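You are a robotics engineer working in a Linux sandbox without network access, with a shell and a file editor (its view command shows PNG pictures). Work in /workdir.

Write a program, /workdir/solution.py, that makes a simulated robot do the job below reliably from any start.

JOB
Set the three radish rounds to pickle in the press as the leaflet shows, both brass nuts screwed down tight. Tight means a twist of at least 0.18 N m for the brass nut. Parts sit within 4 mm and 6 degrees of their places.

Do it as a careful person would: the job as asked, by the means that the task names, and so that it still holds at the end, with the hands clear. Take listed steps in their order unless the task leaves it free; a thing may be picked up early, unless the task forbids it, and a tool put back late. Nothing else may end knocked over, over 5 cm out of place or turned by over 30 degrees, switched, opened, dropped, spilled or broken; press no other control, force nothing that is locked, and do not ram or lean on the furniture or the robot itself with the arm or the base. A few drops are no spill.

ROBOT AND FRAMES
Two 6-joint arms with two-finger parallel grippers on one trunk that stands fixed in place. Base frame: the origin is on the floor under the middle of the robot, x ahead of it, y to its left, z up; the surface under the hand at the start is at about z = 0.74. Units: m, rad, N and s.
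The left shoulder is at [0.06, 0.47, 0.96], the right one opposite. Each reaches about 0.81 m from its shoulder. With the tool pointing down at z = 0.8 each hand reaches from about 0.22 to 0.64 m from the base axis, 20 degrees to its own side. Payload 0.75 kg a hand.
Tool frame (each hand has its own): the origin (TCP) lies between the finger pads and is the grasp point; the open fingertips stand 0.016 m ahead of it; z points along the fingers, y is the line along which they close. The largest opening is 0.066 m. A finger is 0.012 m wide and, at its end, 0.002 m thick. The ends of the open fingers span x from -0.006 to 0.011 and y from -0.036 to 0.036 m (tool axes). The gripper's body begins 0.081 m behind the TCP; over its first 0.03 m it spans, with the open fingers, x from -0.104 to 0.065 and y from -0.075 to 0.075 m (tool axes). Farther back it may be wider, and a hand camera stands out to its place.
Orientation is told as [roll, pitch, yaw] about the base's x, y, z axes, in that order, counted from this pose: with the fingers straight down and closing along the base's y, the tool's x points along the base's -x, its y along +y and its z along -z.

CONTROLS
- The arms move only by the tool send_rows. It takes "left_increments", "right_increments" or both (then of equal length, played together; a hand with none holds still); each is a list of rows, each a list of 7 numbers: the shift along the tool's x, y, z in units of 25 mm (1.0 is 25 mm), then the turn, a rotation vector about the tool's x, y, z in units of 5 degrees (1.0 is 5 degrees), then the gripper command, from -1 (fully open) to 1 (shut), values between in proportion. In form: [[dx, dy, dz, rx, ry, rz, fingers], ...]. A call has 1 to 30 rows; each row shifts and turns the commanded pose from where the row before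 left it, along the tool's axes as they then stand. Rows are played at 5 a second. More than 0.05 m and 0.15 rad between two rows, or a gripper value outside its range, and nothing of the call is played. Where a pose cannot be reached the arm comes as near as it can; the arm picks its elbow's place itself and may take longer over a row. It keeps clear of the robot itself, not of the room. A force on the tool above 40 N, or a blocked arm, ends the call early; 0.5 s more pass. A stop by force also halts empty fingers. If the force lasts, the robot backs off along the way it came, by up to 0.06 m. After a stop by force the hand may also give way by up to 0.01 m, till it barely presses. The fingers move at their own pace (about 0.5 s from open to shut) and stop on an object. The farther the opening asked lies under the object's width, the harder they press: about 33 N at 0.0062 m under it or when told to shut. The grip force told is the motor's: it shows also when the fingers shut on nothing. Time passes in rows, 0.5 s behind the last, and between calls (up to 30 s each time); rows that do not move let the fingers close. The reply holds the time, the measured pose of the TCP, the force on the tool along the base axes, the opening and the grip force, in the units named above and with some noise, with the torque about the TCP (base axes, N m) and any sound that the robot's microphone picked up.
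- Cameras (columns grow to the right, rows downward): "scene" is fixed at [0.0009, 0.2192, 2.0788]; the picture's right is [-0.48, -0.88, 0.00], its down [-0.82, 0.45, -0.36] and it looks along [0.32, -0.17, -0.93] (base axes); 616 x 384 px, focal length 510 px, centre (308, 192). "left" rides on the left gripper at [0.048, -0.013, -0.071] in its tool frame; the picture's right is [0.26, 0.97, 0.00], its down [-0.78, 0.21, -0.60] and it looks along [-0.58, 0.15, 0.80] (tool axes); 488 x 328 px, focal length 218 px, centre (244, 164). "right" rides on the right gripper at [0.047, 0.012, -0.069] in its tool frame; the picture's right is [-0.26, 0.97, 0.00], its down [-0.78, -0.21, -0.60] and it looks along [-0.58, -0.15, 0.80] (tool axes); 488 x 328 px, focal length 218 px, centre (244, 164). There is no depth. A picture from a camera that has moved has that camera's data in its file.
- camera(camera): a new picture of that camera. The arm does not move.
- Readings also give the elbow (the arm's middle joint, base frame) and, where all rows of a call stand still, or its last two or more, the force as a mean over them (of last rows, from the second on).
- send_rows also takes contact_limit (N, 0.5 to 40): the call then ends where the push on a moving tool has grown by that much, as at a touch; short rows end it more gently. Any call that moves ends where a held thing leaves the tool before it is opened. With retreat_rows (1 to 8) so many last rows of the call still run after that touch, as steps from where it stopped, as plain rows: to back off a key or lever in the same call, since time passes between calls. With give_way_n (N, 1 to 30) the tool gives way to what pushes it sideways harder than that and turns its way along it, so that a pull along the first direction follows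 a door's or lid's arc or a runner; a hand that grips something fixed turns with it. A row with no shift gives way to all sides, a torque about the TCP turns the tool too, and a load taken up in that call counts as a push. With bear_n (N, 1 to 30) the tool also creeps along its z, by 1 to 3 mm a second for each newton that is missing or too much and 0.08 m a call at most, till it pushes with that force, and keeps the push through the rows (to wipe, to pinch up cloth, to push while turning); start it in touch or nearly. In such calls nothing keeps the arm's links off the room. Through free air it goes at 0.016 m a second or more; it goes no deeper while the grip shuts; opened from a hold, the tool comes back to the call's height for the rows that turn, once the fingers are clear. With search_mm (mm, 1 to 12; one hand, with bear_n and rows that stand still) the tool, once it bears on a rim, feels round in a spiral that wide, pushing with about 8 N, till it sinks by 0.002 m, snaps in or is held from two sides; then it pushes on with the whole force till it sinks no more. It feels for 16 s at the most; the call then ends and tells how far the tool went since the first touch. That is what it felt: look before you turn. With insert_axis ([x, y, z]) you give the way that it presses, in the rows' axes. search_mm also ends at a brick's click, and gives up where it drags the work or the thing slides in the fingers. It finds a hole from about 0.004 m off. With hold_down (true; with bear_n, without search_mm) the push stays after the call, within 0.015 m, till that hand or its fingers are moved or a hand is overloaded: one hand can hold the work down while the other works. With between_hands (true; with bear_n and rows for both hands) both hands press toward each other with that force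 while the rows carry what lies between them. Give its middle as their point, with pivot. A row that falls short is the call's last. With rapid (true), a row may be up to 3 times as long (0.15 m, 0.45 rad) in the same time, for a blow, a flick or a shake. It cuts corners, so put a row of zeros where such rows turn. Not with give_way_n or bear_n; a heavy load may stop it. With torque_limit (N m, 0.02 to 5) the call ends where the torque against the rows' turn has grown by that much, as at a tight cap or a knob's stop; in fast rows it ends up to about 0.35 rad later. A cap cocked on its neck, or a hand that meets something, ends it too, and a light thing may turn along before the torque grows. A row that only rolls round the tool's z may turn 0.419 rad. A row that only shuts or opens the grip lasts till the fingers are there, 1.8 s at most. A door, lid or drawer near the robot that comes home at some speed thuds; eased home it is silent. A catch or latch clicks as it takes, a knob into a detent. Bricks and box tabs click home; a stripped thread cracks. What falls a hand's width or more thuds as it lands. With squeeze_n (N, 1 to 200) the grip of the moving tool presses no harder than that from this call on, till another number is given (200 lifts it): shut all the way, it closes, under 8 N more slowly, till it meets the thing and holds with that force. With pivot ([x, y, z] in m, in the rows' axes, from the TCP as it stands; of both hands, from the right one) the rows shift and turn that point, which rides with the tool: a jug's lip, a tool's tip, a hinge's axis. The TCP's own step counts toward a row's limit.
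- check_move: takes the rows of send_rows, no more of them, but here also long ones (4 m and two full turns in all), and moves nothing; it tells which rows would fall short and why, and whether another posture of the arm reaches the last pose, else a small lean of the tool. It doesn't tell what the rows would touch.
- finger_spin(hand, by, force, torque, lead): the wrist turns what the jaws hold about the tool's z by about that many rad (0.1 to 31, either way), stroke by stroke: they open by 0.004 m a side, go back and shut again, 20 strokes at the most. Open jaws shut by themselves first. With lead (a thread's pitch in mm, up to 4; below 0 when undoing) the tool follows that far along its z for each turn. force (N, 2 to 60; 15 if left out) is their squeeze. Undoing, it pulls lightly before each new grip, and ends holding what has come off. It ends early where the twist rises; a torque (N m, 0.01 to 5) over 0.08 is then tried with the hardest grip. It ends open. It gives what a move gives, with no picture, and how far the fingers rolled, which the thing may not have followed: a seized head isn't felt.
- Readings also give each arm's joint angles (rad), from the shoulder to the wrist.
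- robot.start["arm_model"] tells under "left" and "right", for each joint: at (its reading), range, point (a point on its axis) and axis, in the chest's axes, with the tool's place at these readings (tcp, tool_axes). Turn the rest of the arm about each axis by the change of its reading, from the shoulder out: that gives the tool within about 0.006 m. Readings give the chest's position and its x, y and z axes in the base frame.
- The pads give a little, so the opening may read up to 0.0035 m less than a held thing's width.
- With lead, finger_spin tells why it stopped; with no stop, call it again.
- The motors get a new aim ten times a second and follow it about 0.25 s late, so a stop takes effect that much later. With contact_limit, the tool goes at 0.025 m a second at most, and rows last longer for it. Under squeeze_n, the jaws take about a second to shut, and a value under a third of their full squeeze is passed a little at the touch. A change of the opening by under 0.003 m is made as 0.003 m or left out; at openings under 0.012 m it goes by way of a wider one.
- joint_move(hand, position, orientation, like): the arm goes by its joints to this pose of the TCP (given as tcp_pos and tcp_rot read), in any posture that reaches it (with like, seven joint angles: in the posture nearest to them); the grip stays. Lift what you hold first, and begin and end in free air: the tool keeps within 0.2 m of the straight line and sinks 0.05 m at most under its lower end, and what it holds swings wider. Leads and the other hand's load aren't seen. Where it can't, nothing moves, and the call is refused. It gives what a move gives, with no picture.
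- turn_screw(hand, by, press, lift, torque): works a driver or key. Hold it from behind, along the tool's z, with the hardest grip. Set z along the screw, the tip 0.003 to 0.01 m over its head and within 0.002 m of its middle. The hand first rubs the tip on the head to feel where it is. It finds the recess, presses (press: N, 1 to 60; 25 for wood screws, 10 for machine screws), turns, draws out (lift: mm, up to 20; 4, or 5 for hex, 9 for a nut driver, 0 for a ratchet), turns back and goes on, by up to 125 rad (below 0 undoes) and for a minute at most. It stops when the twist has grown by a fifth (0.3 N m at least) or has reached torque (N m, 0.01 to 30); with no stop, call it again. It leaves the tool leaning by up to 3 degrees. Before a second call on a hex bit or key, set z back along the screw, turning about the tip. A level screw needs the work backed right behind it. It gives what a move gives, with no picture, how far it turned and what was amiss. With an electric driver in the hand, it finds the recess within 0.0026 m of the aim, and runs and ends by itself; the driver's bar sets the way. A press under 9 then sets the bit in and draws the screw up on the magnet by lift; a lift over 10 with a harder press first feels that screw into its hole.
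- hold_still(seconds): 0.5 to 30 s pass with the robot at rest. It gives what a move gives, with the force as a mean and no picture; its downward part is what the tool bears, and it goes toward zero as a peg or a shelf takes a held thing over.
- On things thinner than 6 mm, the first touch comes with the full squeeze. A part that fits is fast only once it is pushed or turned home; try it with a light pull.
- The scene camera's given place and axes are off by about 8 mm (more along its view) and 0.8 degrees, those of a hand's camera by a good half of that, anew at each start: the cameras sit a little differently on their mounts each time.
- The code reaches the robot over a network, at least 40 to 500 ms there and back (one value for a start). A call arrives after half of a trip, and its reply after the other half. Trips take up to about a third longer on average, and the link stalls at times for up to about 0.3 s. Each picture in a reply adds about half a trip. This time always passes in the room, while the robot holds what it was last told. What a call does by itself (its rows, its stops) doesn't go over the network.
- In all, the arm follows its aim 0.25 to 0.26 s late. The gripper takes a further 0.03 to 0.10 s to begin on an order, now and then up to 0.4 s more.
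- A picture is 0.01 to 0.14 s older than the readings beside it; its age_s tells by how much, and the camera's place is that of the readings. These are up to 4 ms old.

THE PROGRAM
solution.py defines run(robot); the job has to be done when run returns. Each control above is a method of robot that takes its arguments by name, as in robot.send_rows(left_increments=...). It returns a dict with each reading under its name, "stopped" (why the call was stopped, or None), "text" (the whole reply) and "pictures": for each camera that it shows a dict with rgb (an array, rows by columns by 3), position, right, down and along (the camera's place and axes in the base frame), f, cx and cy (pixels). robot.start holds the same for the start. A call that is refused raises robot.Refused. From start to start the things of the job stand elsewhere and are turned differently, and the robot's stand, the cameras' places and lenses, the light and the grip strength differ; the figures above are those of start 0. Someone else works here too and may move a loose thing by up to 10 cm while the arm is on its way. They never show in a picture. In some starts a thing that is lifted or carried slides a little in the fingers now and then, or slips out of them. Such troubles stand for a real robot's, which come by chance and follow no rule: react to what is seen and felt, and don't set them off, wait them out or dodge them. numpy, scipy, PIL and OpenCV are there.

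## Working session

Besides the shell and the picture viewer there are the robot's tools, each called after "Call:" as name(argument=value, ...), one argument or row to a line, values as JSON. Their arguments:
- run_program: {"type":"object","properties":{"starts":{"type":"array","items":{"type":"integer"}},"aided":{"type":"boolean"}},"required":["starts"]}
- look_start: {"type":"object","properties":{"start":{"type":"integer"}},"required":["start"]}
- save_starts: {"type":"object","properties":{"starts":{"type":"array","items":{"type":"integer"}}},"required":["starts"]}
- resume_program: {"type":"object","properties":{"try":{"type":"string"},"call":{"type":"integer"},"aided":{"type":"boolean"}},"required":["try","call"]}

Start 0 reads:
t: 0.0
left_tcp_pos: [0.3284, 0.1314, 1.0194]
left_tcp_rot: [0.019, 0.014, -0.004]
left_ft_force: [-0.5, 0.0, -0.6]
left_moment: [-0.02, -0.02, -0.03]
left_opening: 0.0659
left_gripper_force: 0.1
left_joint angles: [0.901, 0.269, 0.0, 1.349, 0.0, 1.548, 0.897]
left_elbow: [0.1451, 0.3621, 1.2329]
right_tcp_pos: [0.3574, -0.2166, 1.0487]
right_tcp_rot: [-0.014, 0.016, 0.003]
right_ft_force: [-0.3, -1.0, -0.5]
right_moment: [0.02, 0.0, 0.04]
right_opening: 0.0659
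right_gripper_force: 0.0
right_joint angles: [0.705, 0.12, 0.0, 1.457, 0.0, 1.585, 0.702]
right_elbow: [0.132, -0.4078, 1.251]
chest position: [0.0003, -0.0, 0.96]
chest axes: [[1.0, 0.0, 0.0], [0.0, 1.0, 0.0], [0.0, 0.0, 1.0]]
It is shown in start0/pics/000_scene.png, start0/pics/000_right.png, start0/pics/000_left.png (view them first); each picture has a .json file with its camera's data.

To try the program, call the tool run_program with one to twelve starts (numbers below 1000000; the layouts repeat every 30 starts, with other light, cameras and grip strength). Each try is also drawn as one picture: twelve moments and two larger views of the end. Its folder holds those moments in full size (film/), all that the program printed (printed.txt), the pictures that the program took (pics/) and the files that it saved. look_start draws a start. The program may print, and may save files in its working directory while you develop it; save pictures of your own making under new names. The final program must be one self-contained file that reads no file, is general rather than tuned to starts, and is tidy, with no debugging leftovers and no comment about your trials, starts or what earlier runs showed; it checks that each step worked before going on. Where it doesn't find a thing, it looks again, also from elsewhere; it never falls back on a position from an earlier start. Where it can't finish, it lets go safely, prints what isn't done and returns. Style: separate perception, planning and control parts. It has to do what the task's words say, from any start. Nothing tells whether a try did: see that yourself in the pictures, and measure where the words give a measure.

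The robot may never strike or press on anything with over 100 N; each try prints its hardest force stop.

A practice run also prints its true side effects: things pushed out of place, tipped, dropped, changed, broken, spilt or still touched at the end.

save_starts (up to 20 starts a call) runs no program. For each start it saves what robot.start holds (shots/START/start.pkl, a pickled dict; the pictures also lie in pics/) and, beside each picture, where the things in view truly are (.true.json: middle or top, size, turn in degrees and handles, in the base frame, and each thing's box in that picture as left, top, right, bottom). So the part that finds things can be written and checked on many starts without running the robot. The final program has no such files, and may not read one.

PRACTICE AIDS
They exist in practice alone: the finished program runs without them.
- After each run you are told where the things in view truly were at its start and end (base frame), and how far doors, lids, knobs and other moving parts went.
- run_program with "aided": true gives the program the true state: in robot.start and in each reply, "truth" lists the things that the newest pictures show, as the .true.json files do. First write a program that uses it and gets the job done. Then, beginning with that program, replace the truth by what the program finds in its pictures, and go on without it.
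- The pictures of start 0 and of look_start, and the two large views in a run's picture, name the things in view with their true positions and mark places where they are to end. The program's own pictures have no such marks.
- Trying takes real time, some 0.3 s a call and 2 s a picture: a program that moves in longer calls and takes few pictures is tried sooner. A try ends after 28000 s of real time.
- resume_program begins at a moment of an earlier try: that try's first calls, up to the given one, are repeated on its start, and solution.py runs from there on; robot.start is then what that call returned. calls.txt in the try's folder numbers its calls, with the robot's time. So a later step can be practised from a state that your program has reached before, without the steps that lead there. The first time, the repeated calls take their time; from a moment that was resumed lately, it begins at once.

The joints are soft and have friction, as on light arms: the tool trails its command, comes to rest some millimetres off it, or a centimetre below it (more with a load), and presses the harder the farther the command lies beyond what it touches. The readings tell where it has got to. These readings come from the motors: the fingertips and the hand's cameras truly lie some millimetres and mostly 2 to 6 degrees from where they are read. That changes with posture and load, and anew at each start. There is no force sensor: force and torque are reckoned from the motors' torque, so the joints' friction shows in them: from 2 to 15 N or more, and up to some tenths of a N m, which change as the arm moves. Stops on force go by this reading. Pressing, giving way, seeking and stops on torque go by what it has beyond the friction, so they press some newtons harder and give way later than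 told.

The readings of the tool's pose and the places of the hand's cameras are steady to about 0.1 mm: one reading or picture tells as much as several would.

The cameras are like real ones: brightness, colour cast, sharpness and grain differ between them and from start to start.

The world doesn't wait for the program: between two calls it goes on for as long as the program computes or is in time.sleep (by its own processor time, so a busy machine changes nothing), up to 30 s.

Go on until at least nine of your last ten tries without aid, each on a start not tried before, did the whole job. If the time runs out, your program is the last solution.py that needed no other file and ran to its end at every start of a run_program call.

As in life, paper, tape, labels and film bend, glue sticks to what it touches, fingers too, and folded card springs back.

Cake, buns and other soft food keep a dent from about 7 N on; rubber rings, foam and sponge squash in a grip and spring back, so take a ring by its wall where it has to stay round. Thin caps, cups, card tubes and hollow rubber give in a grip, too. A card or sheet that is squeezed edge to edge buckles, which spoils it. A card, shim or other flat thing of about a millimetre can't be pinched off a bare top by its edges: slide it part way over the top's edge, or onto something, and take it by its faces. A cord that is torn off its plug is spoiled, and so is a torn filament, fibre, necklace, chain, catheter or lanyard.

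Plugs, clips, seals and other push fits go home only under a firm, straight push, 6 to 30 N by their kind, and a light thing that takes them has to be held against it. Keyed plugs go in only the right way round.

```bash
cd /workdir && ls -laR . | head -50 && cat start0/pics/*.json; nproc; free -g; python3 -V
```

```text
.:
total 16
drwxr-xr-x  4 agent agent 4096 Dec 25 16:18 .
drwxr-xr-x 22 root  root  4096 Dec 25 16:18 ..
drwxr-xr-x  2 agent agent 4096 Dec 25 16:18 pics
drwxr-xr-x  3 agent agent 4096 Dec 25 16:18 start0

./pics:
total 8
drwxr-xr-x 2 agent agent 4096 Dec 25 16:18 .
drwxr-xr-x 4 agent agent 4096 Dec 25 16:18 ..

./start0:
total 12
drwxr-xr-x 3 agent agent 4096 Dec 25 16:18 .
drwxr-xr-x 4 agent agent 4096 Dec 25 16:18 ..
drwxr-xr-x 2 agent agent 4096 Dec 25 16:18 pics

./start0/pics:
total 872
drwxr-xr-x 2 agent agent   4096 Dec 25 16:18 .
drwxr-xr-x 3 agent agent   4096 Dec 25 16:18 ..
-rw-r--r-- 1 agent agent    198 Jan  1  1970 000_left.json
-rw-r--r-- 1 agent agent 252229 Jan  1  1970 000_left.png
-rw-r--r-- 1 agent agent    201 Jan  1  1970 000_right.json
-rw-r--r-- 1 agent agent 234529 Jan  1  1970 000_right.png
-rw-r--r-- 1 agent agent    199 Jan  1  1970 000_scene.json
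-rw-r--r-- 1 agent agent 379893 Jan  1  1970 000_scene.png
{"position": [0.2816, 0.1176, 1.0913], "right": [-0.2532, 0.9672, 0.0221], "down": [0.7844, 0.1919, 0.5898], "along": [0.5662, 0.1667, -0.8072], "f": 218.0, "cx": 244.0, "cy": 164.0, "age_s": 0.115}{"position": [0.3116, -0.2035, 1.1193], "right": [0.2524, 0.9675, -0.0167], "down": [0.7851, -0.1947, 0.5879], "along": [0.5656, -0.1615, -0.8087], "f": 218.0, "cx": 244.0, "cy": 164.0, "age_s": 0.135}{"position": [0.0009, 0.2192, 2.0788], "right": [-0.4785, -0.8781, 0.0], "down": [-0.8195, 0.4465, -0.3593], "along": [0.3155, -0.1719, -0.9332], "f": 510.3, "cx": 308.0, "cy": 192.0, "age_s": 0.139}2
               total        used        free      shared  buff/cache   available
Mem:               3           0           3           0           0           3
Swap:              0           0           0
Python 3.13.15
```

View /workdir/start0/pics/000_scene.png

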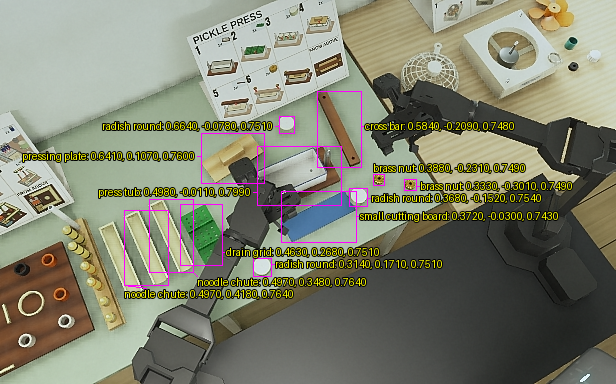

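View /workdir/start0/pics/000_right.png

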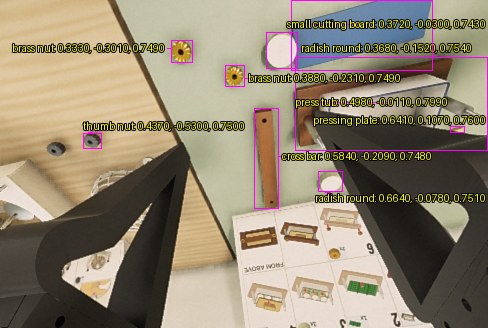

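View /workdir/start0/pics/000_left.png

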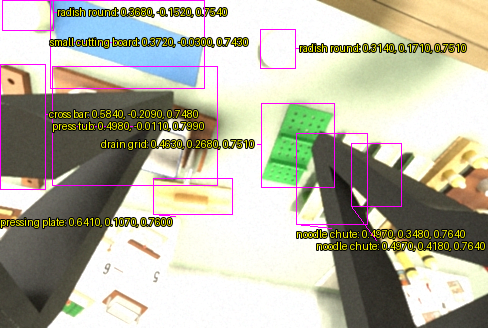

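Call:
save_starts(
  starts=[0,1,2,3,4,5,6,7,8,9,10,11,12,13,14,15,16,17,18,19],
)

```text
shots/0: start.pkl, pics/000_scene.true.json, pics/000_right.true.json, pics/000_left.true.json
shots/1: start.pkl, pics/000_scene.true.json, pics/000_right.true.json, pics/000_left.true.json
shots/2: start.pkl, pics/000_scene.true.json, pics/000_right.true.json, pics/000_left.true.json
shots/3: start.pkl, pics/000_scene.true.json, pics/000_right.true.json, pics/000_left.true.json
shots/4: start.pkl, pics/000_scene.true.json, pics/000_right.true.json, pics/000_left.true.json
shots/5: start.pkl, pics/000_scene.true.json, pics/000_right.true.json, pics/000_left.true.json
shots/6: start.pkl, pics/000_scene.true.json, pics/000_right.true.json, pics/000_left.true.json
shots/7: start.pkl, pics/000_scene.true.json, pics/000_right.true.json, pics/000_left.true.json
shots/8: start.pkl, pics/000_scene.true.json, pics/000_right.true.json, pics/000_left.true.json
shots/9: start.pkl, pics/000_scene.true.json, pics/000_right.true.json, pics/000_left.true.json
shots/10: start.pkl, pics/000_scene.true.json, pics/000_right.true.json, pics/000_left.true.json
shots/11: start.pkl, pics/000_scene.true.json, pics/000_right.true.json, pics/000_left.true.json
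shots/12: start.pkl, pics/000_scene.true.json, pics/000_right.true.json, pics/000_left.true.json
shots/13: start.pkl, pics/000_scene.true.json, pics/000_right.true.json, pics/000_left.true.json
shots/14: start.pkl, pics/000_scene.true.json, pics/000_right.true.json, pics/000_left.true.json
shots/15: start.pkl, pics/000_scene.true.json, pics/000_right.true.json, pics/000_left.true.json
shots/16: start.pkl, pics/000_scene.true.json, pics/000_right.true.json, pics/000_left.true.json
shots/17: start.pkl, pics/000_scene.true.json, pics/000_right.true.json, pics/000_left.true.json
shots/18: start.pkl, pics/000_scene.true.json, pics/000_right.true.json, pics/000_left.true.json
shots/19: start.pkl, pics/000_scene.true.json, pics/000_right.true.json, pics/000_left.true.json
```

Call:
save_starts(
  starts=[20,21,22,23,24,25,26,27,28,29],
)

```text
shots/20: start.pkl, pics/000_scene.true.json, pics/000_right.true.json, pics/000_left.true.json
shots/21: start.pkl, pics/000_scene.true.json, pics/000_right.true.json, pics/000_left.true.json
shots/22: start.pkl, pics/000_scene.true.json, pics/000_right.true.json, pics/000_left.true.json
shots/23: start.pkl, pics/000_scene.true.json, pics/000_right.true.json, pics/000_left.true.json
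shots/24: start.pkl, pics/000_scene.true.json, pics/000_right.true.json, pics/000_left.true.json
shots/25: start.pkl, pics/000_scene.true.json, pics/000_right.true.json, pics/000_left.true.json
shots/26: start.pkl, pics/000_scene.true.json, pics/000_right.true.json, pics/000_left.true.json
shots/27: start.pkl, pics/000_scene.true.json, pics/000_right.true.json, pics/000_left.true.json
shots/28: start.pkl, pics/000_scene.true.json, pics/000_right.true.json, pics/000_left.true.json
shots/29: start.pkl, pics/000_scene.true.json, pics/000_right.true.json, pics/000_left.true.json
```

```bash
cd /workdir && ls -R shots/0; cat shots/0/pics/000_scene.true.json; echo; python3 -c "
import pickle
d=pickle.load(open('shots/0/start.pkl','rb'))
for k,v in d.items():
    if k=='pictures':
        for c,p in v.items(): print(c,{kk:(vv if kk!='rgb' else vv.shape) for kk,vv in p.items()})
    else: print(k,':',v)
"; pip list 2>/dev/null
```

```text
shots/0:
pics
start.pkl

shots/0/pics:
000_left.json
000_left.png
000_left.true.json
000_right.json
000_right.png
000_right.true.json
000_scene.json
000_scene.png
000_scene.true.json
{"time_s": 0.0, "things": [{"name": "radish round", "centre": [0.368, -0.152, 0.754], "size": [0.046, 0.046, 0.022], "yaw": -136.0, "tilt": 8, "foot_top_z": [0.738, 0.77], "box": [349, 188, 367, 206]}, {"name": "radish round", "centre": [0.664, -0.078, 0.751], "size": [0.046, 0.046, 0.022], "yaw": -64.0, "tilt": 0, "foot_top_z": [0.74, 0.762], "box": [279, 116, 294, 133]}, {"name": "radish round", "centre": [0.314, 0.171, 0.751], "size": [0.046, 0.046, 0.022], "yaw": -64.0, "tilt": 0, "foot_top_z": [0.74, 0.762], "box": [253, 258, 271, 276]}, {"name": "press tub", "centre": [0.498, -0.011, 0.799], "size": [0.25, 0.116, 0.119], "yaw": -92.0, "tilt": 0, "foot_top_z":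 [0.74, 0.859], "box": [257, 146, 341, 205]}, {"name": "drain grid", "centre": [0.463, 0.268, 0.751], "size": [0.166, 0.078, 0.023], "yaw": 3.0, "tilt": 0, "foot_top_z": [0.74, 0.763], "box": [180, 204, 222, 265]}, {"name": "pressing plate", "centre": [0.641, 0.107, 0.76], "size": [0.164, 0.076, 0.04], "yaw": -81.0, "tilt": 0, "foot_top_z": [0.74, 0.78], "box": [201, 133, 264, 183]}, {"name": "cross bar", "centre": [0.584, -0.209, 0.748], "size": [0.25, 0.032, 0.016], "yaw": -6.0, "tilt": 0, "foot_top_z": [0.74, 0.756], "box": [317, 91, 361, 167]}, {"name": "brass nut", "centre": [0.333, -0.301, 0.749], "size": [0.029, 0.029, 0.018], "yaw": -102.0, "tilt": 0, "foot_top_z": [0.74, 0.758], "box": [404, 179, 416, 190]}, {"name": "brass nut", "centre": [0.388, -0.231, 0.749], "size": [0.029, 0.029, 0.018], "yaw": 59.0, "tilt": 0, "foot_top_z": [0.74, 0.758], "box": [373, 174, 384, 185]}, {"name": "small cutting board", "centre": [0.372, -0.03, 0.743], "size": [0.2, 0.066, 0.006], "yaw": -90.0, "tilt": 0, "foot_top_z": [0.74, 0.746], "box": [281, 191, 356, 242]}, {"name": "noodle chute", "centre": [0.497, 0.348, 0.764], "size": [0.2, 0.04, 0.048], "yaw": 180.0, "tilt": 0, "foot_top_z": [0.74, 0.788], "box": [149, 199, 193, 272]}, {"name": "noodle chute", "centre": [0.497, 0.418, 0.764], "size": [0.2, 0.04, 0.048], "yaw": 180.0, "tilt": 0, "foot_top_z": [0.74, 0.788], "box": [124, 210, 168, 285]}, {"name": "thumb nut", "centre": [0.437, -0.53, 0.75], "size": [0.027, 0.027, 0.02], "yaw": -90.0, "tilt": 0, "foot_top_z": [0.74, 0.76]}]}
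stopped : None
text : t: 0.0
left_tcp_pos: [0.3284, 0.1314, 1.0194]
left_tcp_rot: [0.019, 0.014, -0.004]
left_ft_force: [-0.5, 0.0, -0.6]
left_moment: [-0.02, -0.02, -0.03]
left_opening: 0.0659
left_gripper_force: 0.1
left_joint angles: [0.901, 0.269, 0.0, 1.349, 0.0, 1.548, 0.897]
left_elbow: [0.1451, 0.3621, 1.2329]
right_tcp_pos: [0.3574, -0.2166, 1.0487]
right_tcp_rot: [-0.014, 0.016, 0.003]
right_ft_force: [-0.3, -1.0, -0.5]
right_moment: [0.02, 0.0, 0.04]
right_opening: 0.0659
right_gripper_force: 0.0
right_joint angles: [0.705, 0.12, 0.0, 1.457, 0.0, 1.585, 0.702]
right_elbow: [0.132, -0.4078, 1.251]
chest position: [0.0003, -0.0, 0.96]
chest axes: [[1.0, 0.0, 0.0], [0.0, 1.0, 0.0], [0.0, 0.0, 1.0]]
t : 0.0
left_tcp_pos : [0.3284, 0.1314, 1.0194]
left_tcp_rot : [0.019, 0.014, -0.004]
left_ft_force : [-0.5, 0.0, -0.6]
left_moment : [-0.02, -0.02, -0.03]
left_opening : 0.0659
left_gripper_force : 0.1
left_joint angles : [0.901, 0.269, 0.0, 1.349, 0.0, 1.548, 0.897]
left_elbow : [0.1451, 0.3621, 1.2329]
right_tcp_pos : [0.3574, -0.2166, 1.0487]
right_tcp_rot : [-0.014, 0.016, 0.003]
right_ft_force : [-0.3, -1.0, -0.5]
right_moment : [0.02, 0.0, 0.04]
right_opening : 0.0659
right_gripper_force : 0.0
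right_joint angles : [0.705, 0.12, 0.0, 1.457, 0.0, 1.585, 0.702]
right_elbow : [0.132, -0.4078, 1.251]
chest position : [0.0003, -0.0, 0.96]
chest axes : [[1.0, 0.0, 0.0], [0.0, 1.0, 0.0], [0.0, 0.0, 1.0]]
scene {'position': array([9.0000e-04, 2.1920e-01, 2.0788e+00]), 'right': array([-0.4785, -0.8781,  0.    ]), 'down': array([-0.8195,  0.4465, -0.3593]), 'along': array([ 0.3155, -0.1719, -0.9332]), 'f': 510.3, 'cx': 308.0, 'cy': 192.0, 'age_s': 0.139, 'rgb': (384, 616, 3)}
right {'position': array([ 0.3116, -0.2035,  1.1193]), 'right': array([ 0.2524,  0.9675, -0.0167]), 'down': array([ 0.7851, -0.1947,  0.5879]), 'along': array([ 0.5656, -0.1615, -0.8087]), 'f': 218.0, 'cx': 244.0, 'cy': 164.0, 'age_s': 0.135, 'rgb': (328, 488, 3)}
left {'position': array([0.2816, 0.1176, 1.0913]), 'right': array([-0.2532,  0.9672,  0.0221]), 'down': array([0.7844, 0.1919, 0.5898]), 'along': array([ 0.5662,  0.1667, -0.8072]), 'f': 218.0, 'cx': 244.0, 'cy': 164.0, 'age_s': 0.115, 'rgb': (328, 488, 3)}
arm_model : {'left': {'at': [0.90076, 0.26965, 0.0, 1.34844, 0.0, 1.54758, 0.8971], 'range': [[-3.05433, 3.05433], [-1.81514, 1.22173], [0.0, 0.0], [0.03491, 3.10669], [-3.05433, 3.05433], [-1.8326, 2.19911], [-3.05433, 3.05433]], 'point': [[0.06, 0.47, -0.048], [0.06, 0.47, 0.0], [0.06, 0.47, 0.0], [0.1453, 0.3624, 0.2733], [0.2693, 0.2058, 0.2639], [0.3314, 0.1275, 0.2591], [0.3298, 0.1295, 0.1544]], 'axis': [[0.0, 0.0, -1.0], [0.7838, 0.621, 0.0], [0.0, 0.0, 0.0], [0.7838, 0.621, 0.0], [-0.6203, 0.7829, 0.0472], [0.7838, 0.621, -0.0001], [0.015, -0.0188, 0.9997]], 'slides': [False, False, False, False, False, False, False], 'tcp': [0.3284, 0.1313, 0.0595], 'tool_axes': [[-0.9999, 0.0027, 0.0142], [0.003, 0.9998, 0.0188], [-0.0142, 0.0188, -0.9997]]}, 'right': {'at': [0.70546, 0.12043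, 0.0, 1.4577, -0.00017, 1.58476, 0.7011], 'range': [[-3.05433, 3.05433], [-1.81514, 1.22173], [0.0, 0.0], [0.03491, 3.10669], [-3.05433, 3.05433], [-1.8326, 2.19911], [-3.05433, 3.05433]], 'point': [[0.06, -0.47, -0.0481], [0.06, -0.47, 0.0], [0.06, -0.47, 0.0], [0.1324, -0.4083, 0.2907], [0.2847, -0.2786, 0.2892], [0.3608, -0.2138, 0.2885], [0.3592, -0.2152, 0.1837]], 'axis': [[0.0, 0.0, 1.0], [-0.6484, 0.7613, 0.0], [0.0, 0.0, 0.0], [-0.6484, 0.7613, 0.0], [0.7613, 0.6484, -0.0073], [-0.6484, 0.7613, -0.0002], [-0.0161, -0.0139, -0.9998]], 'slides': [False, False, False, False, False, False, False], 'tcp': [0.3577, -0.2166, 0.0888], 'tool_axes': [[-0.9999, -0.0035, 0.0153], [-0.0037, 0.9999, -0.0139], [-0.0153, -0.0139, -0.9998]]}}
```

```bash
cd /workdir && mkdir -p tmp && python3 -c "
import pickle, cv2, numpy as np
ims=[]
for s in range(30):
    d=pickle.load(open(f'shots/{s}/start.pkl','rb'))
    im=d['pictures']['scene']['rgb'][:,:,::-1].copy()
    cv2.putText(im,str(s),(5,20),0,0.7,(0,0,255),2)
    ims.append(im)
for k in range(5):
    sub=ims[k*6:k*6+6]
    cv2.imwrite(f'tmp/scenes{k}.png',np.vstack([np.hstack(sub[i*2:i*2+2]) for i in range(3)]))
d=pickle.load(open(f'shots/0/start.pkl','rb'))
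im=d['pictures']['scene']['rgb'][:,:,::-1]
cv2.imwrite('tmp/a.png',cv2.resize(im[0:300,160:440],None,fx=4,fy=4,interpolation=cv2.INTER_CUBIC))
"
python3 -c "
import json
for s in range(30):
    t=json.load(open(f'/workdir/shots/{s}/pics/000_scene.true.json'))['things']
    print(s, ' | '.join(f\"{x['name'][:9]} {x['centre'][0]:.2f},{x['centre'][1]:.2f},{x['centre'][2]:.3f} y{x['yaw']:.0f}\"+(f\" T{x['tilt']}\" if x['tilt'] else '') for x in t if x['name'] in ('radish round','press tub','drain grid','pressing plate','cross bar','brass nut','small cutting board')))
"; python3 -c "import scipy, cv2, numpy, PIL; print(scipy.__version__, cv2.__version__, numpy.__version__, PIL.__version__)"; python3 -c "import torch"; python3 -c "import mujoco"; python3 -c "import matplotlib"; which gcc
```

```text
0 radish ro 0.37,-0.15,0.754 y-136 T8 | radish ro 0.66,-0.08,0.751 y-64 | radish ro 0.31,0.17,0.751 y-64 | press tub 0.50,-0.01,0.799 y-92 | drain gri 0.46,0.27,0.751 y3 | pressing  0.64,0.11,0.760 y-81 | cross bar 0.58,-0.21,0.748 y-6 | brass nut 0.33,-0.30,0.749 y-102 | brass nut 0.39,-0.23,0.749 y59 | small cut 0.37,-0.03,0.743 y-90
1 radish ro 0.34,0.19,0.751 y149 | radish ro 0.32,-0.27,0.751 y99 | radish ro 0.44,-0.25,0.751 y-158 | press tub 0.51,-0.02,0.799 y-91 | drain gri 0.49,0.20,0.751 y19 | pressing  0.66,0.03,0.760 y-92 | cross bar 0.67,-0.22,0.748 y-91 | brass nut 0.30,-0.07,0.749 y-82 | brass nut 0.51,-0.22,0.749 y154 | small cut 0.37,-0.03,0.743 y-90
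2 radish ro 0.31,-0.29,0.751 y-30 | radish ro 0.44,-0.32,0.751 y-4 | radish ro 0.37,0.00,0.757 y-90 | press tub 0.51,-0.01,0.799 y-93 | drain gri 0.48,0.27,0.751 y2 | pressing  0.63,-0.00,0.760 y-87 | cross bar 0.56,-0.24,0.748 y13 | brass nut 0.40,-0.20,0.749 y0 | brass nut 0.67,-0.14,0.749 y118 | small cut 0.37,0.08,0.743 y-90
3 radish ro 0.42,0.23,0.751 y-3 | radish ro 0.47,0.14,0.751 y-138 | radish ro 0.29,-0.06,0.757 y-36 | press tub 0.45,-0.11,0.799 y-89 | drain gri 0.33,0.12,0.751 y7 | pressing  0.61,-0.07,0.760 y-99 | cross bar 0.45,-0.27,0.748 y0 | brass nut 0.49,-0.33,0.749 y-123 | brass nut 0.61,-0.30,0.749 y83 | small cut 0.30,-0.10,0.743 y-66
4 radish ro 0.31,0.15,0.751 y137 | radish ro 0.34,-0.16,0.751 y-151 | radish ro 0.37,-0.06,0.751 y-73 | press tub 0.49,0.07,0.799 y-87 | drain gri 0.41,0.32,0.751 y-1 | pressing  0.63,0.17,0.760 y-72 | cross bar 0.55,-0.10,0.748 y6 | brass nut 0.44,-0.21,0.749 y-113 | brass nut 0.69,-0.19,0.749 y-116 | small cut 0.37,0.07,0.743 y-90
5 radish ro 0.35,0.20,0.757 y19 | radish ro 0.64,0.37,0.751 y52 | radish ro 0.31,-0.04,0.751 y77 | press tub 0.49,0.12,0.799 y-87 | drain gri 0.44,0.33,0.751 y170 | pressing  0.64,0.05,0.760 y-113 | cross bar 0.61,-0.17,0.748 y-132 | brass nut 0.47,-0.10,0.749 y164 | brass nut 0.37,-0.10,0.749 y94 | small cut 0.35,0.16,0.743 y-92
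6 radish ro 0.43,0.24,0.751 y-173 | radish ro 0.34,-0.19,0.751 y62 | radish ro 0.34,0.12,0.751 y58 | press tub 0.50,-0.03,0.799 y-90 | drain gri 0.54,0.21,0.751 y101 | pressing  0.63,-0.07,0.760 y-73 | cross bar 0.54,-0.20,0.748 y-5 | brass nut 0.52,-0.28,0.749 y45 | brass nut 0.59,-0.32,0.749 y-42 | small cut 0.37,-0.03,0.743 y-90
7 radish ro 0.34,0.23,0.751 y-60 | radish ro 0.31,0.09,0.751 y22 | radish ro 0.30,-0.19,0.751 y-10 | press tub 0.48,0.05,0.799 y-92 | drain gri 0.51,0.32,0.751 y-12 | pressing  0.64,0.16,0.760 y-84 | cross bar 0.50,-0.12,0.748 y0 | brass nut 0.61,-0.18,0.749 y-70 | brass nut 0.49,-0.20,0.749 y82 | small cut 0.37,0.07,0.743 y-90
8 radish ro 0.32,0.04,0.755 y164 T12 | radish ro 0.62,0.18,0.751 y21 | radish ro 0.52,-0.31,0.751 y-115 | press tub 0.49,-0.05,0.799 y-95 | drain gri 0.39,0.23,0.751 y-44 | pressing  0.62,-0.03,0.760 y-90 | cross bar 0.47,-0.21,0.748 y-1 | brass nut 0.30,-0.28,0.749 y-32 | brass nut 0.65,-0.16,0.749 y-85 | small cut 0.36,-0.03,0.743 y-93
9 radish ro 0.60,0.20,0.751 y-29 | radish ro 0.31,0.24,0.751 y148 | radish ro 0.44,-0.19,0.751 y-16 | press tub 0.49,0.09,0.799 y-92 | drain gri 0.47,0.32,0.751 y10 | pressing  0.62,0.06,0.760 y-94 | cross bar 0.50,-0.08,0.748 y180 | brass nut 0.54,-0.23,0.749 y-117 | brass nut 0.31,-0.12,0.749 y-118 | small cut 0.37,0.07,0.743 y-90
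10 radish ro 0.35,0.09,0.754 y-86 T10 | radish ro 0.32,-0.01,0.754 y176 T10 | radish ro 0.39,-0.20,0.751 y-50 | press tub 0.50,-0.08,0.799 y-90 | drain gri 0.59,0.13,0.751 y175 | pressing  0.62,-0.10,0.760 y-90 | cross bar 0.45,-0.29,0.748 y-3 | brass nut 0.51,-0.35,0.749 y52 | brass nut 0.61,-0.33,0.749 y-97 | small cut 0.36,-0.03,0.743 y-103
11 radish ro 0.30,0.00,0.751 y-2 | radish ro 0.35,0.07,0.755 y-117 T12 | radish ro 0.41,-0.26,0.751 y70 | press tub 0.51,0.00,0.799 y-91 | drain gri 0.43,0.25,0.751 y173 | pressing  0.64,-0.03,0.760 y-92 | cross bar 0.60,-0.29,0.748 y55 | brass nut 0.40,-0.17,0.749 y-68 | brass nut 0.64,-0.15,0.749 y0 | small cut 0.39,-0.02,0.743 y-93
12 radish ro 0.52,0.15,0.751 y-80 | radish ro 0.37,0.00,0.757 y-82 | radish ro 0.61,-0.29,0.751 y162 | press tub 0.50,-0.03,0.799 y-90 | drain gri 0.42,0.22,0.751 y-90 | pressing  0.62,-0.06,0.760 y95 | cross bar 0.50,-0.21,0.748 y1 | brass nut 0.29,-0.29,0.749 y20 | brass nut 0.32,-0.21,0.749 y97 | small cut 0.37,0.00,0.743 y-82
13 radish ro 0.29,-0.03,0.751 y-88 | radish ro 0.31,0.05,0.751 y63 | radish ro 0.40,-0.05,0.757 y-84 | press tub 0.51,-0.03,0.799 y-93 | drain gri 0.36,0.19,0.751 y78 | pressing  0.64,-0.04,0.760 y-86 | cross bar 0.50,-0.27,0.748 y-8 | brass nut 0.37,-0.18,0.749 y150 | brass nut 0.62,-0.20,0.749 y25 | small cut 0.37,-0.03,0.743 y-90
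14 radish ro 0.44,0.26,0.751 y36 | radish ro 0.31,0.13,0.755 y56 T11 | radish ro 0.31,-0.11,0.751 y148 | press tub 0.51,0.05,0.799 y-89 | drain gri 0.34,0.29,0.751 y75 | pressing  0.63,0.07,0.760 y-92 | cross bar 0.49,-0.15,0.748 y1 | brass nut 0.65,-0.07,0.749 y-82 | brass nut 0.57,-0.22,0.749 y26 | small cut 0.36,0.07,0.743 y-85
15 radish ro 0.34,0.14,0.755 y-78 T12 | radish ro 0.45,0.34,0.751 y68 | radish ro 0.33,-0.09,0.751 y-53 | press tub 0.50,0.04,0.799 y89 | drain gri 0.59,0.31,0.751 y-16 | pressing  0.64,0.10,0.760 y85 | cross bar 0.50,-0.13,0.748 y2 | brass nut 0.44,-0.20,0.749 y-175 | brass nut 0.40,-0.22,0.749 y-18 | small cut 0.37,0.06,0.743 y-101
16 radish ro 0.32,-0.07,0.751 y90 | radish ro 0.37,0.25,0.751 y112 | radish ro 0.31,0.04,0.756 y65 T14 | press tub 0.50,0.03,0.799 y-98 | drain gri 0.52,0.31,0.751 y113 | pressing  0.64,0.01,0.760 y-90 | cross bar 0.52,-0.16,0.748 y-178 | brass nut 0.56,-0.24,0.749 y109 | brass nut 0.34,-0.15,0.749 y52 | small cut 0.35,0.05,0.743 y-73
17 radish ro 0.34,-0.01,0.755 y126 T11 | radish ro 0.35,0.19,0.751 y-79 | radish ro 0.39,-0.14,0.757 y146 | press tub 0.51,-0.06,0.799 y-92 | drain gri 0.48,0.19,0.751 y115 | pressing  0.62,-0.03,0.760 y-90 | cross bar 0.50,-0.22,0.748 y0 | brass nut 0.60,-0.30,0.749 y44 | brass nut 0.51,-0.27,0.749 y-4 | small cut 0.38,-0.04,0.743 y-102
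18 radish ro 0.37,-0.16,0.757 y107 | radish ro 0.37,-0.30,0.751 y-133 | radish ro 0.31,-0.08,0.755 y95 T10 | press tub 0.49,-0.05,0.799 y-87 | drain gri 0.40,0.24,0.751 y-27 | pressing  0.66,-0.06,0.760 y-97 | cross bar 0.55,-0.22,0.748 y-176 | brass nut 0.46,-0.32,0.749 y-118 | brass nut 0.66,-0.28,0.749 y76 | small cut 0.35,-0.07,0.743 y-85
19 radish ro 0.41,0.38,0.751 y-175 | radish ro 0.43,-0.03,0.757 y136 | radish ro 0.36,-0.06,0.751 y156 | press tub 0.55,0.09,0.799 y-92 | drain gri 0.52,0.28,0.751 y0 | pressing  0.69,0.07,0.760 y-88 | cross bar 0.52,-0.20,0.748 y-97 | brass nut 0.61,-0.09,0.749 y154 | brass nut 0.39,-0.16,0.749 y-161 | small cut 0.41,-0.00,0.743 y-81
20 radish ro 0.31,0.08,0.751 y-2 | radish ro 0.38,-0.07,0.757 y-95 | radish ro 0.30,-0.16,0.751 y-57 | press tub 0.50,-0.03,0.799 y-90 | drain gri 0.59,0.23,0.751 y143 | pressing  0.64,-0.07,0.760 y70 | cross bar 0.44,-0.24,0.748 y-176 | brass nut 0.53,-0.30,0.749 y-55 | brass nut 0.64,-0.22,0.749 y-113 | small cut 0.38,-0.07,0.743 y-95
21 radish ro 0.57,0.10,0.751 y-47 | radish ro 0.30,-0.10,0.751 y-89 | radish ro 0.52,-0.29,0.751 y-85 | press tub 0.50,-0.08,0.799 y-90 | drain gri 0.40,0.14,0.751 y4 | pressing  0.62,-0.09,0.760 y-93 | cross bar 0.61,-0.32,0.748 y-81 | brass nut 0.44,-0.31,0.749 y-169 | brass nut 0.39,-0.26,0.749 y1 | small cut 0.37,-0.08,0.743 y-90
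22 radish ro 0.34,0.06,0.757 y-158 | radish ro 0.31,-0.04,0.755 y93 T11 | radish ro 0.32,-0.24,0.751 y122 | press tub 0.50,-0.03,0.799 y-90 | drain gri 0.60,0.20,0.751 y-63 | pressing  0.62,-0.00,0.760 y-95 | cross bar 0.50,-0.26,0.748 y-12 | brass nut 0.48,-0.35,0.749 y23 | brass nut 0.66,-0.21,0.749 y134 | small cut 0.34,0.02,0.743 y-73
23 radish ro 0.33,0.20,0.751 y147 | radish ro 0.31,-0.04,0.757 y166 | radish ro 0.31,0.04,0.757 y98 | press tub 0.45,0.01,0.799 y-91 | drain gri 0.47,0.22,0.751 y3 | pressing  0.57,0.03,0.760 y-89 | cross bar 0.45,-0.18,0.748 y-1 | brass nut 0.33,-0.25,0.749 y-33 | brass nut 0.27,-0.20,0.749 y123 | small cut 0.30,-0.04,0.743 y-89
24 radish ro 0.32,0.07,0.757 y150 | radish ro 0.38,-0.18,0.751 y3 | radish ro 0.31,-0.11,0.757 y-35 | press tub 0.50,-0.06,0.799 y-98 | drain gri 0.49,0.18,0.751 y-8 | pressing  0.65,-0.10,0.760 y-100 | cross bar 0.47,-0.28,0.748 y1 | brass nut 0.55,-0.35,0.749 y-101 | brass nut 0.38,-0.34,0.749 y-59 | small cut 0.33,-0.02,0.743 y-103
25 radish ro 0.39,0.17,0.751 y176 | radish ro 0.38,0.29,0.751 y-2 | radish ro 0.37,-0.04,0.755 y-13 T11 | press tub 0.51,0.07,0.799 y-86 | drain gri 0.54,0.32,0.751 y-88 | pressing  0.65,0.19,0.760 y-86 | cross bar 0.61,-0.12,0.748 y7 | brass nut 0.40,-0.14,0.749 y78 | brass nut 0.46,-0.17,0.749 y-102 | small cut 0.32,0.06,0.743 y-76
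26 radish ro 0.63,0.18,0.751 y-108 | radish ro 0.33,-0.12,0.757 y-58 | radish ro 0.51,-0.31,0.751 y-56 | press tub 0.50,-0.04,0.799 y-87 | drain gri 0.46,0.21,0.751 y-137 | pressing  0.61,-0.05,0.760 y-91 | cross bar 0.48,-0.21,0.748 y3 | brass nut 0.41,-0.32,0.749 y170 | brass nut 0.42,-0.27,0.749 y-74 | small cut 0.35,-0.04,0.743 y-81
27 radish ro 0.40,-0.06,0.751 y12 | radish ro 0.30,0.16,0.751 y168 | radish ro 0.36,-0.15,0.751 y138 | press tub 0.51,0.09,0.799 y-92 | drain gri 0.63,0.33,0.751 y-1 | pressing  0.64,0.10,0.760 y100 | cross bar 0.55,-0.14,0.748 y8 | brass nut 0.60,-0.23,0.749 y-163 | brass nut 0.44,-0.22,0.749 y1 | small cut 0.37,0.07,0.743 y-90
28 radish ro 0.38,-0.15,0.751 y-98 | radish ro 0.49,-0.15,0.751 y164 | radish ro 0.37,0.15,0.751 y-86 | press tub 0.53,0.02,0.799 y-89 | drain gri 0.51,0.27,0.751 y6 | pressing  0.68,0.14,0.760 y111 | cross bar 0.51,-0.30,0.748 y-3 | brass nut 0.62,-0.23,0.749 y-30 | brass nut 0.60,-0.15,0.749 y-4 | small cut 0.42,0.02,0.743 y-90
29 radish ro 0.33,0.06,0.755 y49 T12 | radish ro 0.37,-0.31,0.751 y39 | radish ro 0.31,-0.02,0.755 y60 T10 | press tub 0.49,-0.02,0.799 y-90 | drain gri 0.43,0.22,0.751 y-136 | pressing  0.63,0.00,0.760 y-104 | cross bar 0.56,-0.21,0.748 y-5 | brass nut 0.53,-0.32,0.749 y13 | brass nut 0.65,-0.31,0.749 y-161 | small cut 0.36,-0.04,0.743 y-82
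1.16.1 4.12.0 2.3.5 12.3.0Traceback (most recent call last):
  File "<string>", line 1, in <module>
    import torch
ModuleNotFoundError: No module named 'torch'
Traceback (most recent call last):
  File "<string>", line 1, in <module>
    import matplotlib
ModuleNotFoundError: No module named 'matplotlib'
which: no gcc in (/usr/local/sbin:/usr/local/bin:/usr/sbin:/usr/bin:/sbin:/bin)
```

View /workdir/tmp/a.png

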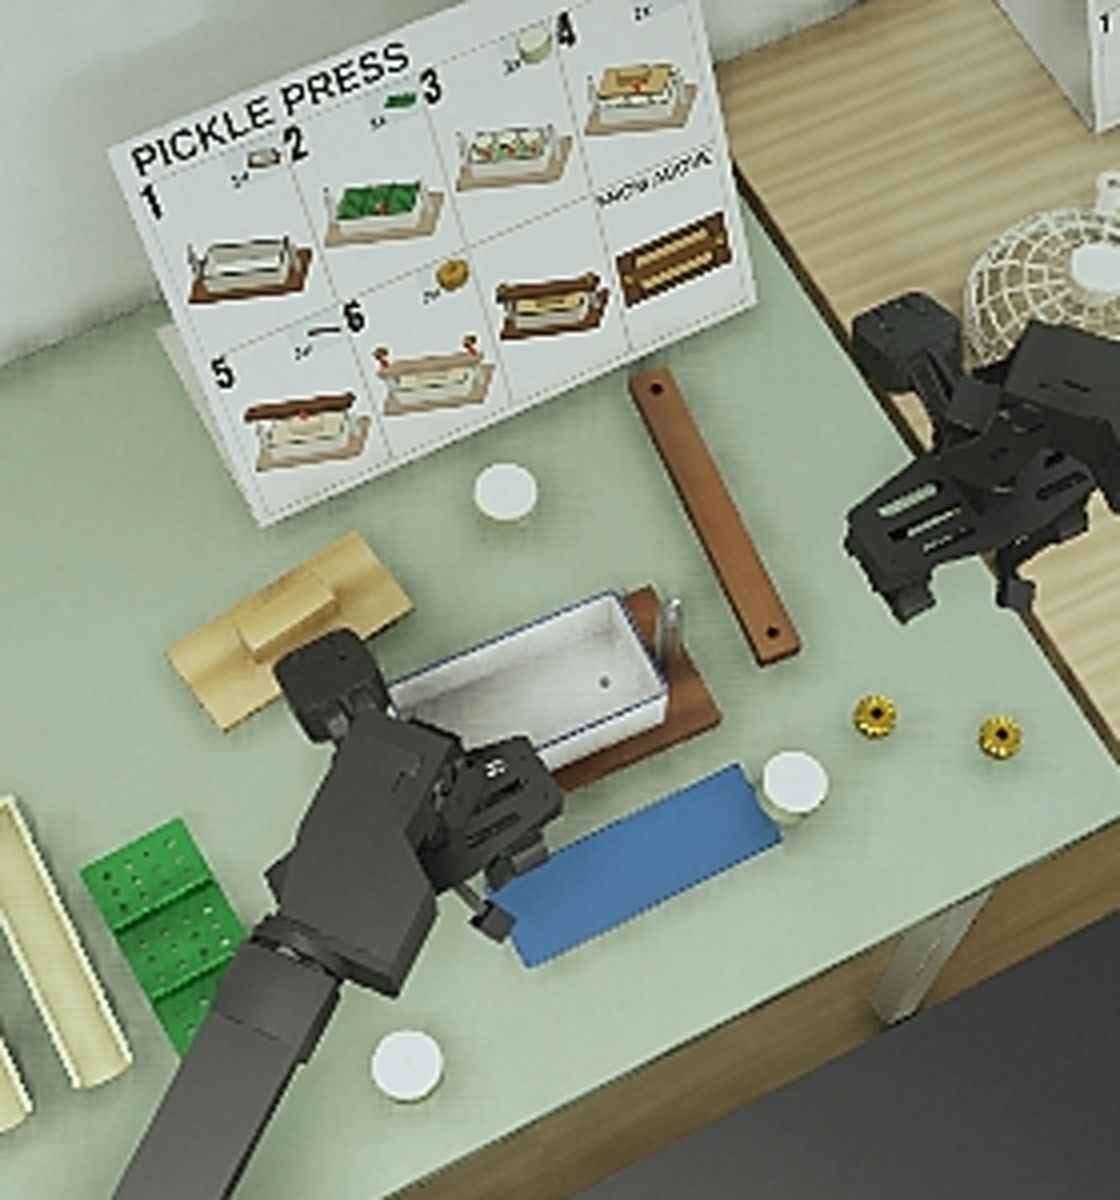

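View /workdir/tmp/scenes0.png

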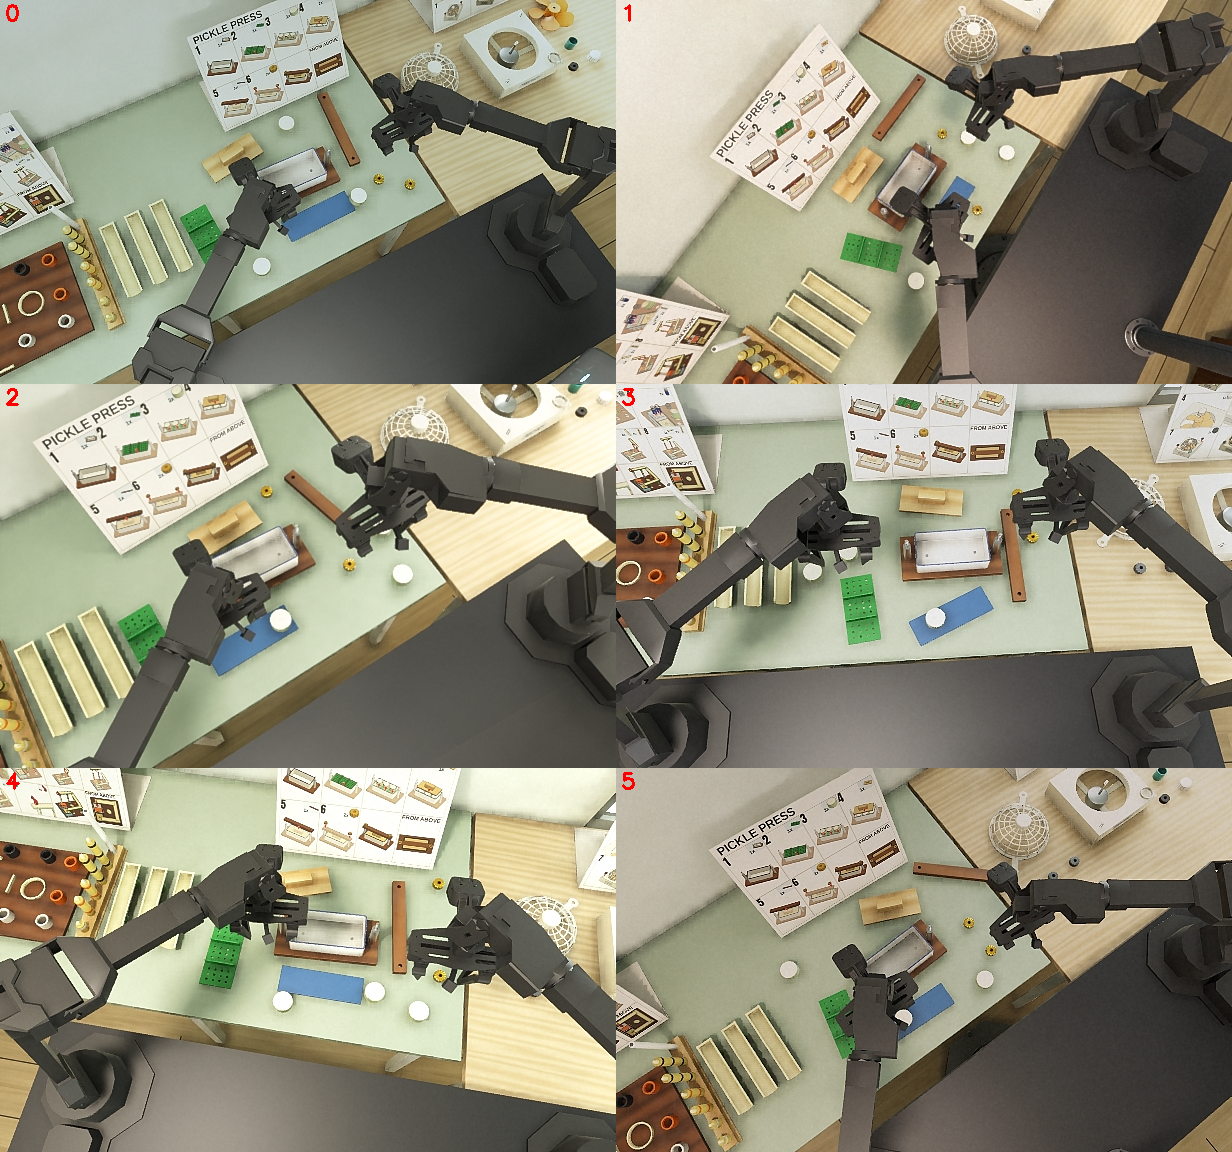

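View /workdir/tmp/scenes1.png

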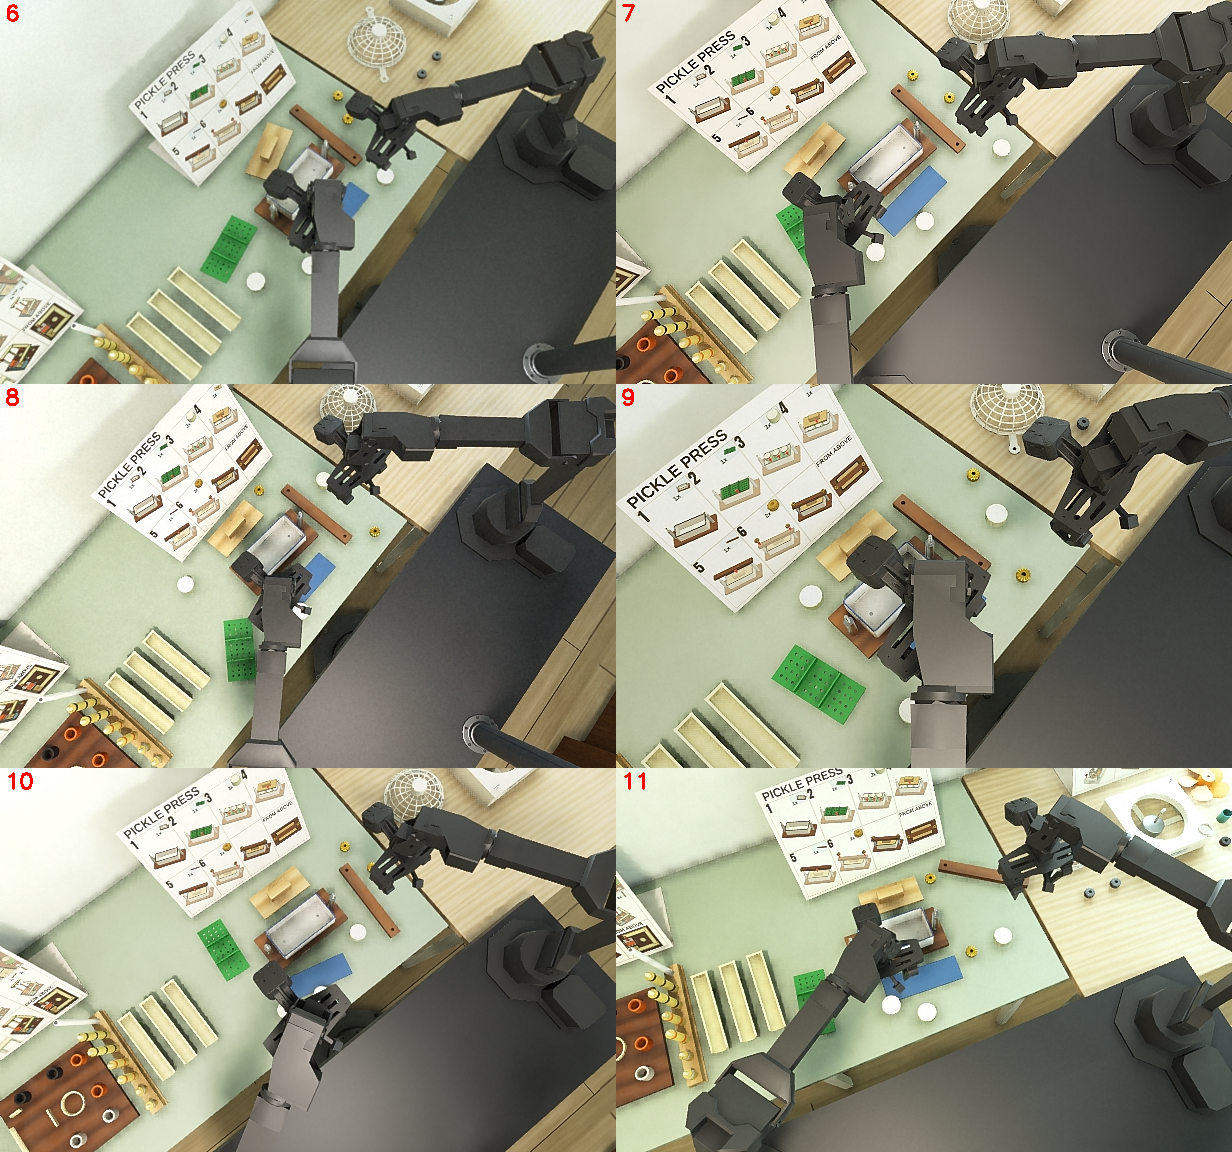

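View /workdir/tmp/scenes3.png

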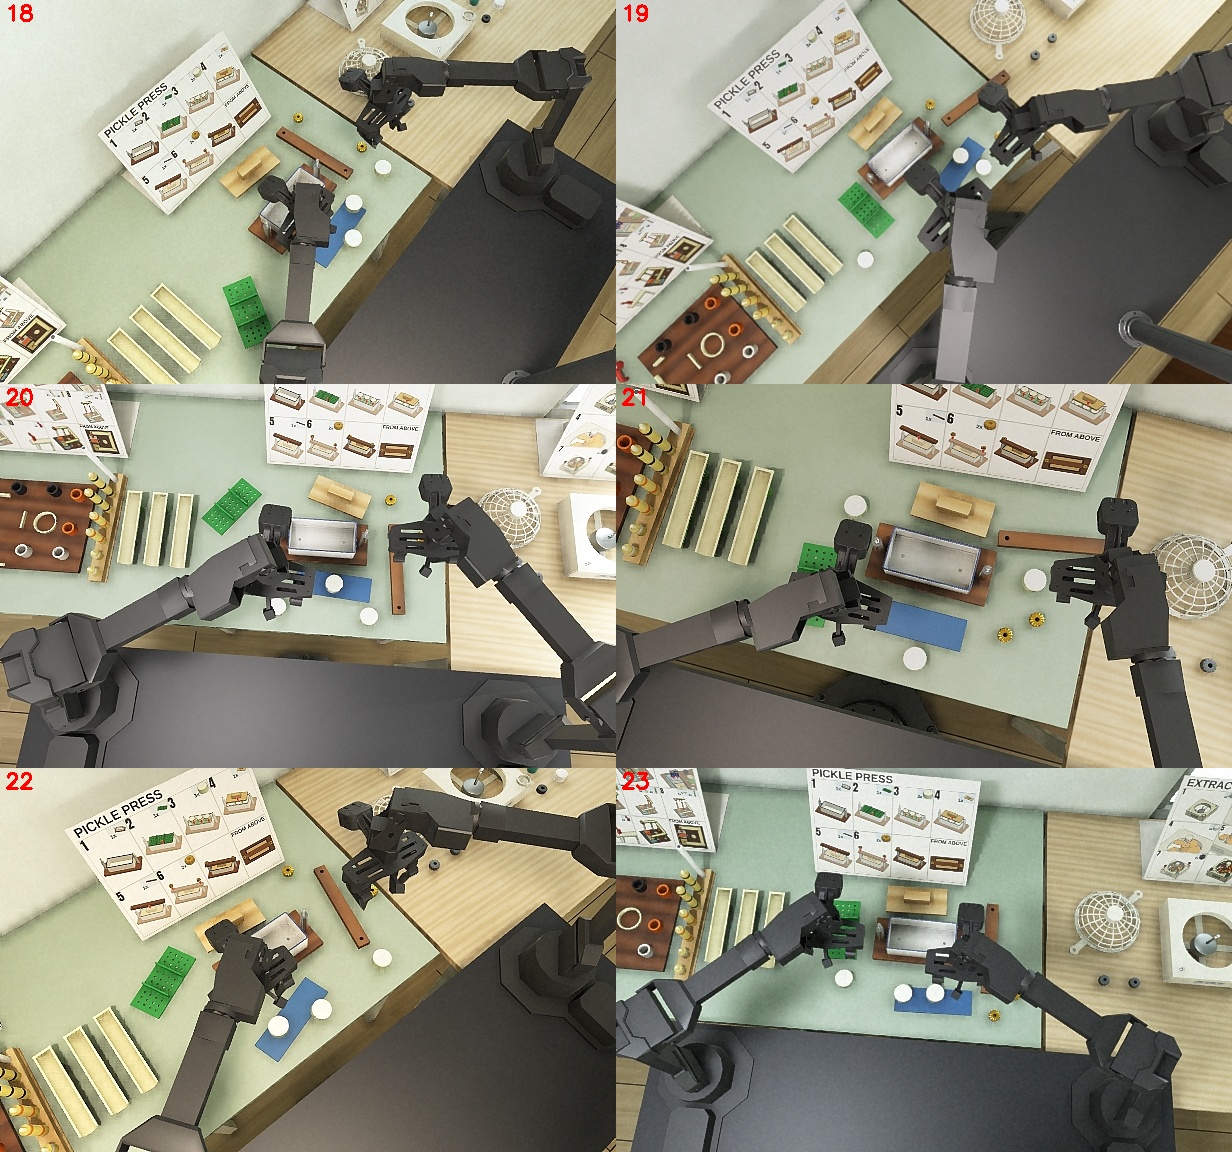

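Call:
look_start(
  start=3,
)

```text
t: 0.0
left_tcp_pos: [0.3375, 0.1061, 1.0456]
left_tcp_rot: [0.017, 0.012, -0.004]
left_ft_force: [0.2, -0.3, -0.7]
left_moment: [-0.02, 0.01, 0.01]
left_opening: 0.0659
left_gripper_force: 0.0
left_joint angles: [0.92, 0.367, 0.0, 1.114, 0.0, 1.682, 0.916]
left_elbow: [0.159, 0.3399, 1.2191]
right_tcp_pos: [0.3786, -0.2611, 1.0281]
right_tcp_rot: [-0.011, 0.018, 0.003]
right_ft_force: [0.2, -0.2, -0.1]
right_moment: [0.01, 0.0, -0.01]
right_opening: 0.0659
right_gripper_force: 0.2
right_joint angles: [0.579, 0.091, 0.0, 1.567, 0.0, 1.506, 0.576]
right_elbow: [0.1319, -0.4229, 1.253]
chest position: [0.0001, 0.0002, 0.9599]
chest axes: [[1.0, 0.0, 0.0], [0.0, 1.0, 0.0], [0.0, 0.0, 1.0]]
pictures: runs/003_start3/pics/000_scene.png, runs/003_start3/pics/000_right.png, runs/003_start3/pics/000_left.png
```

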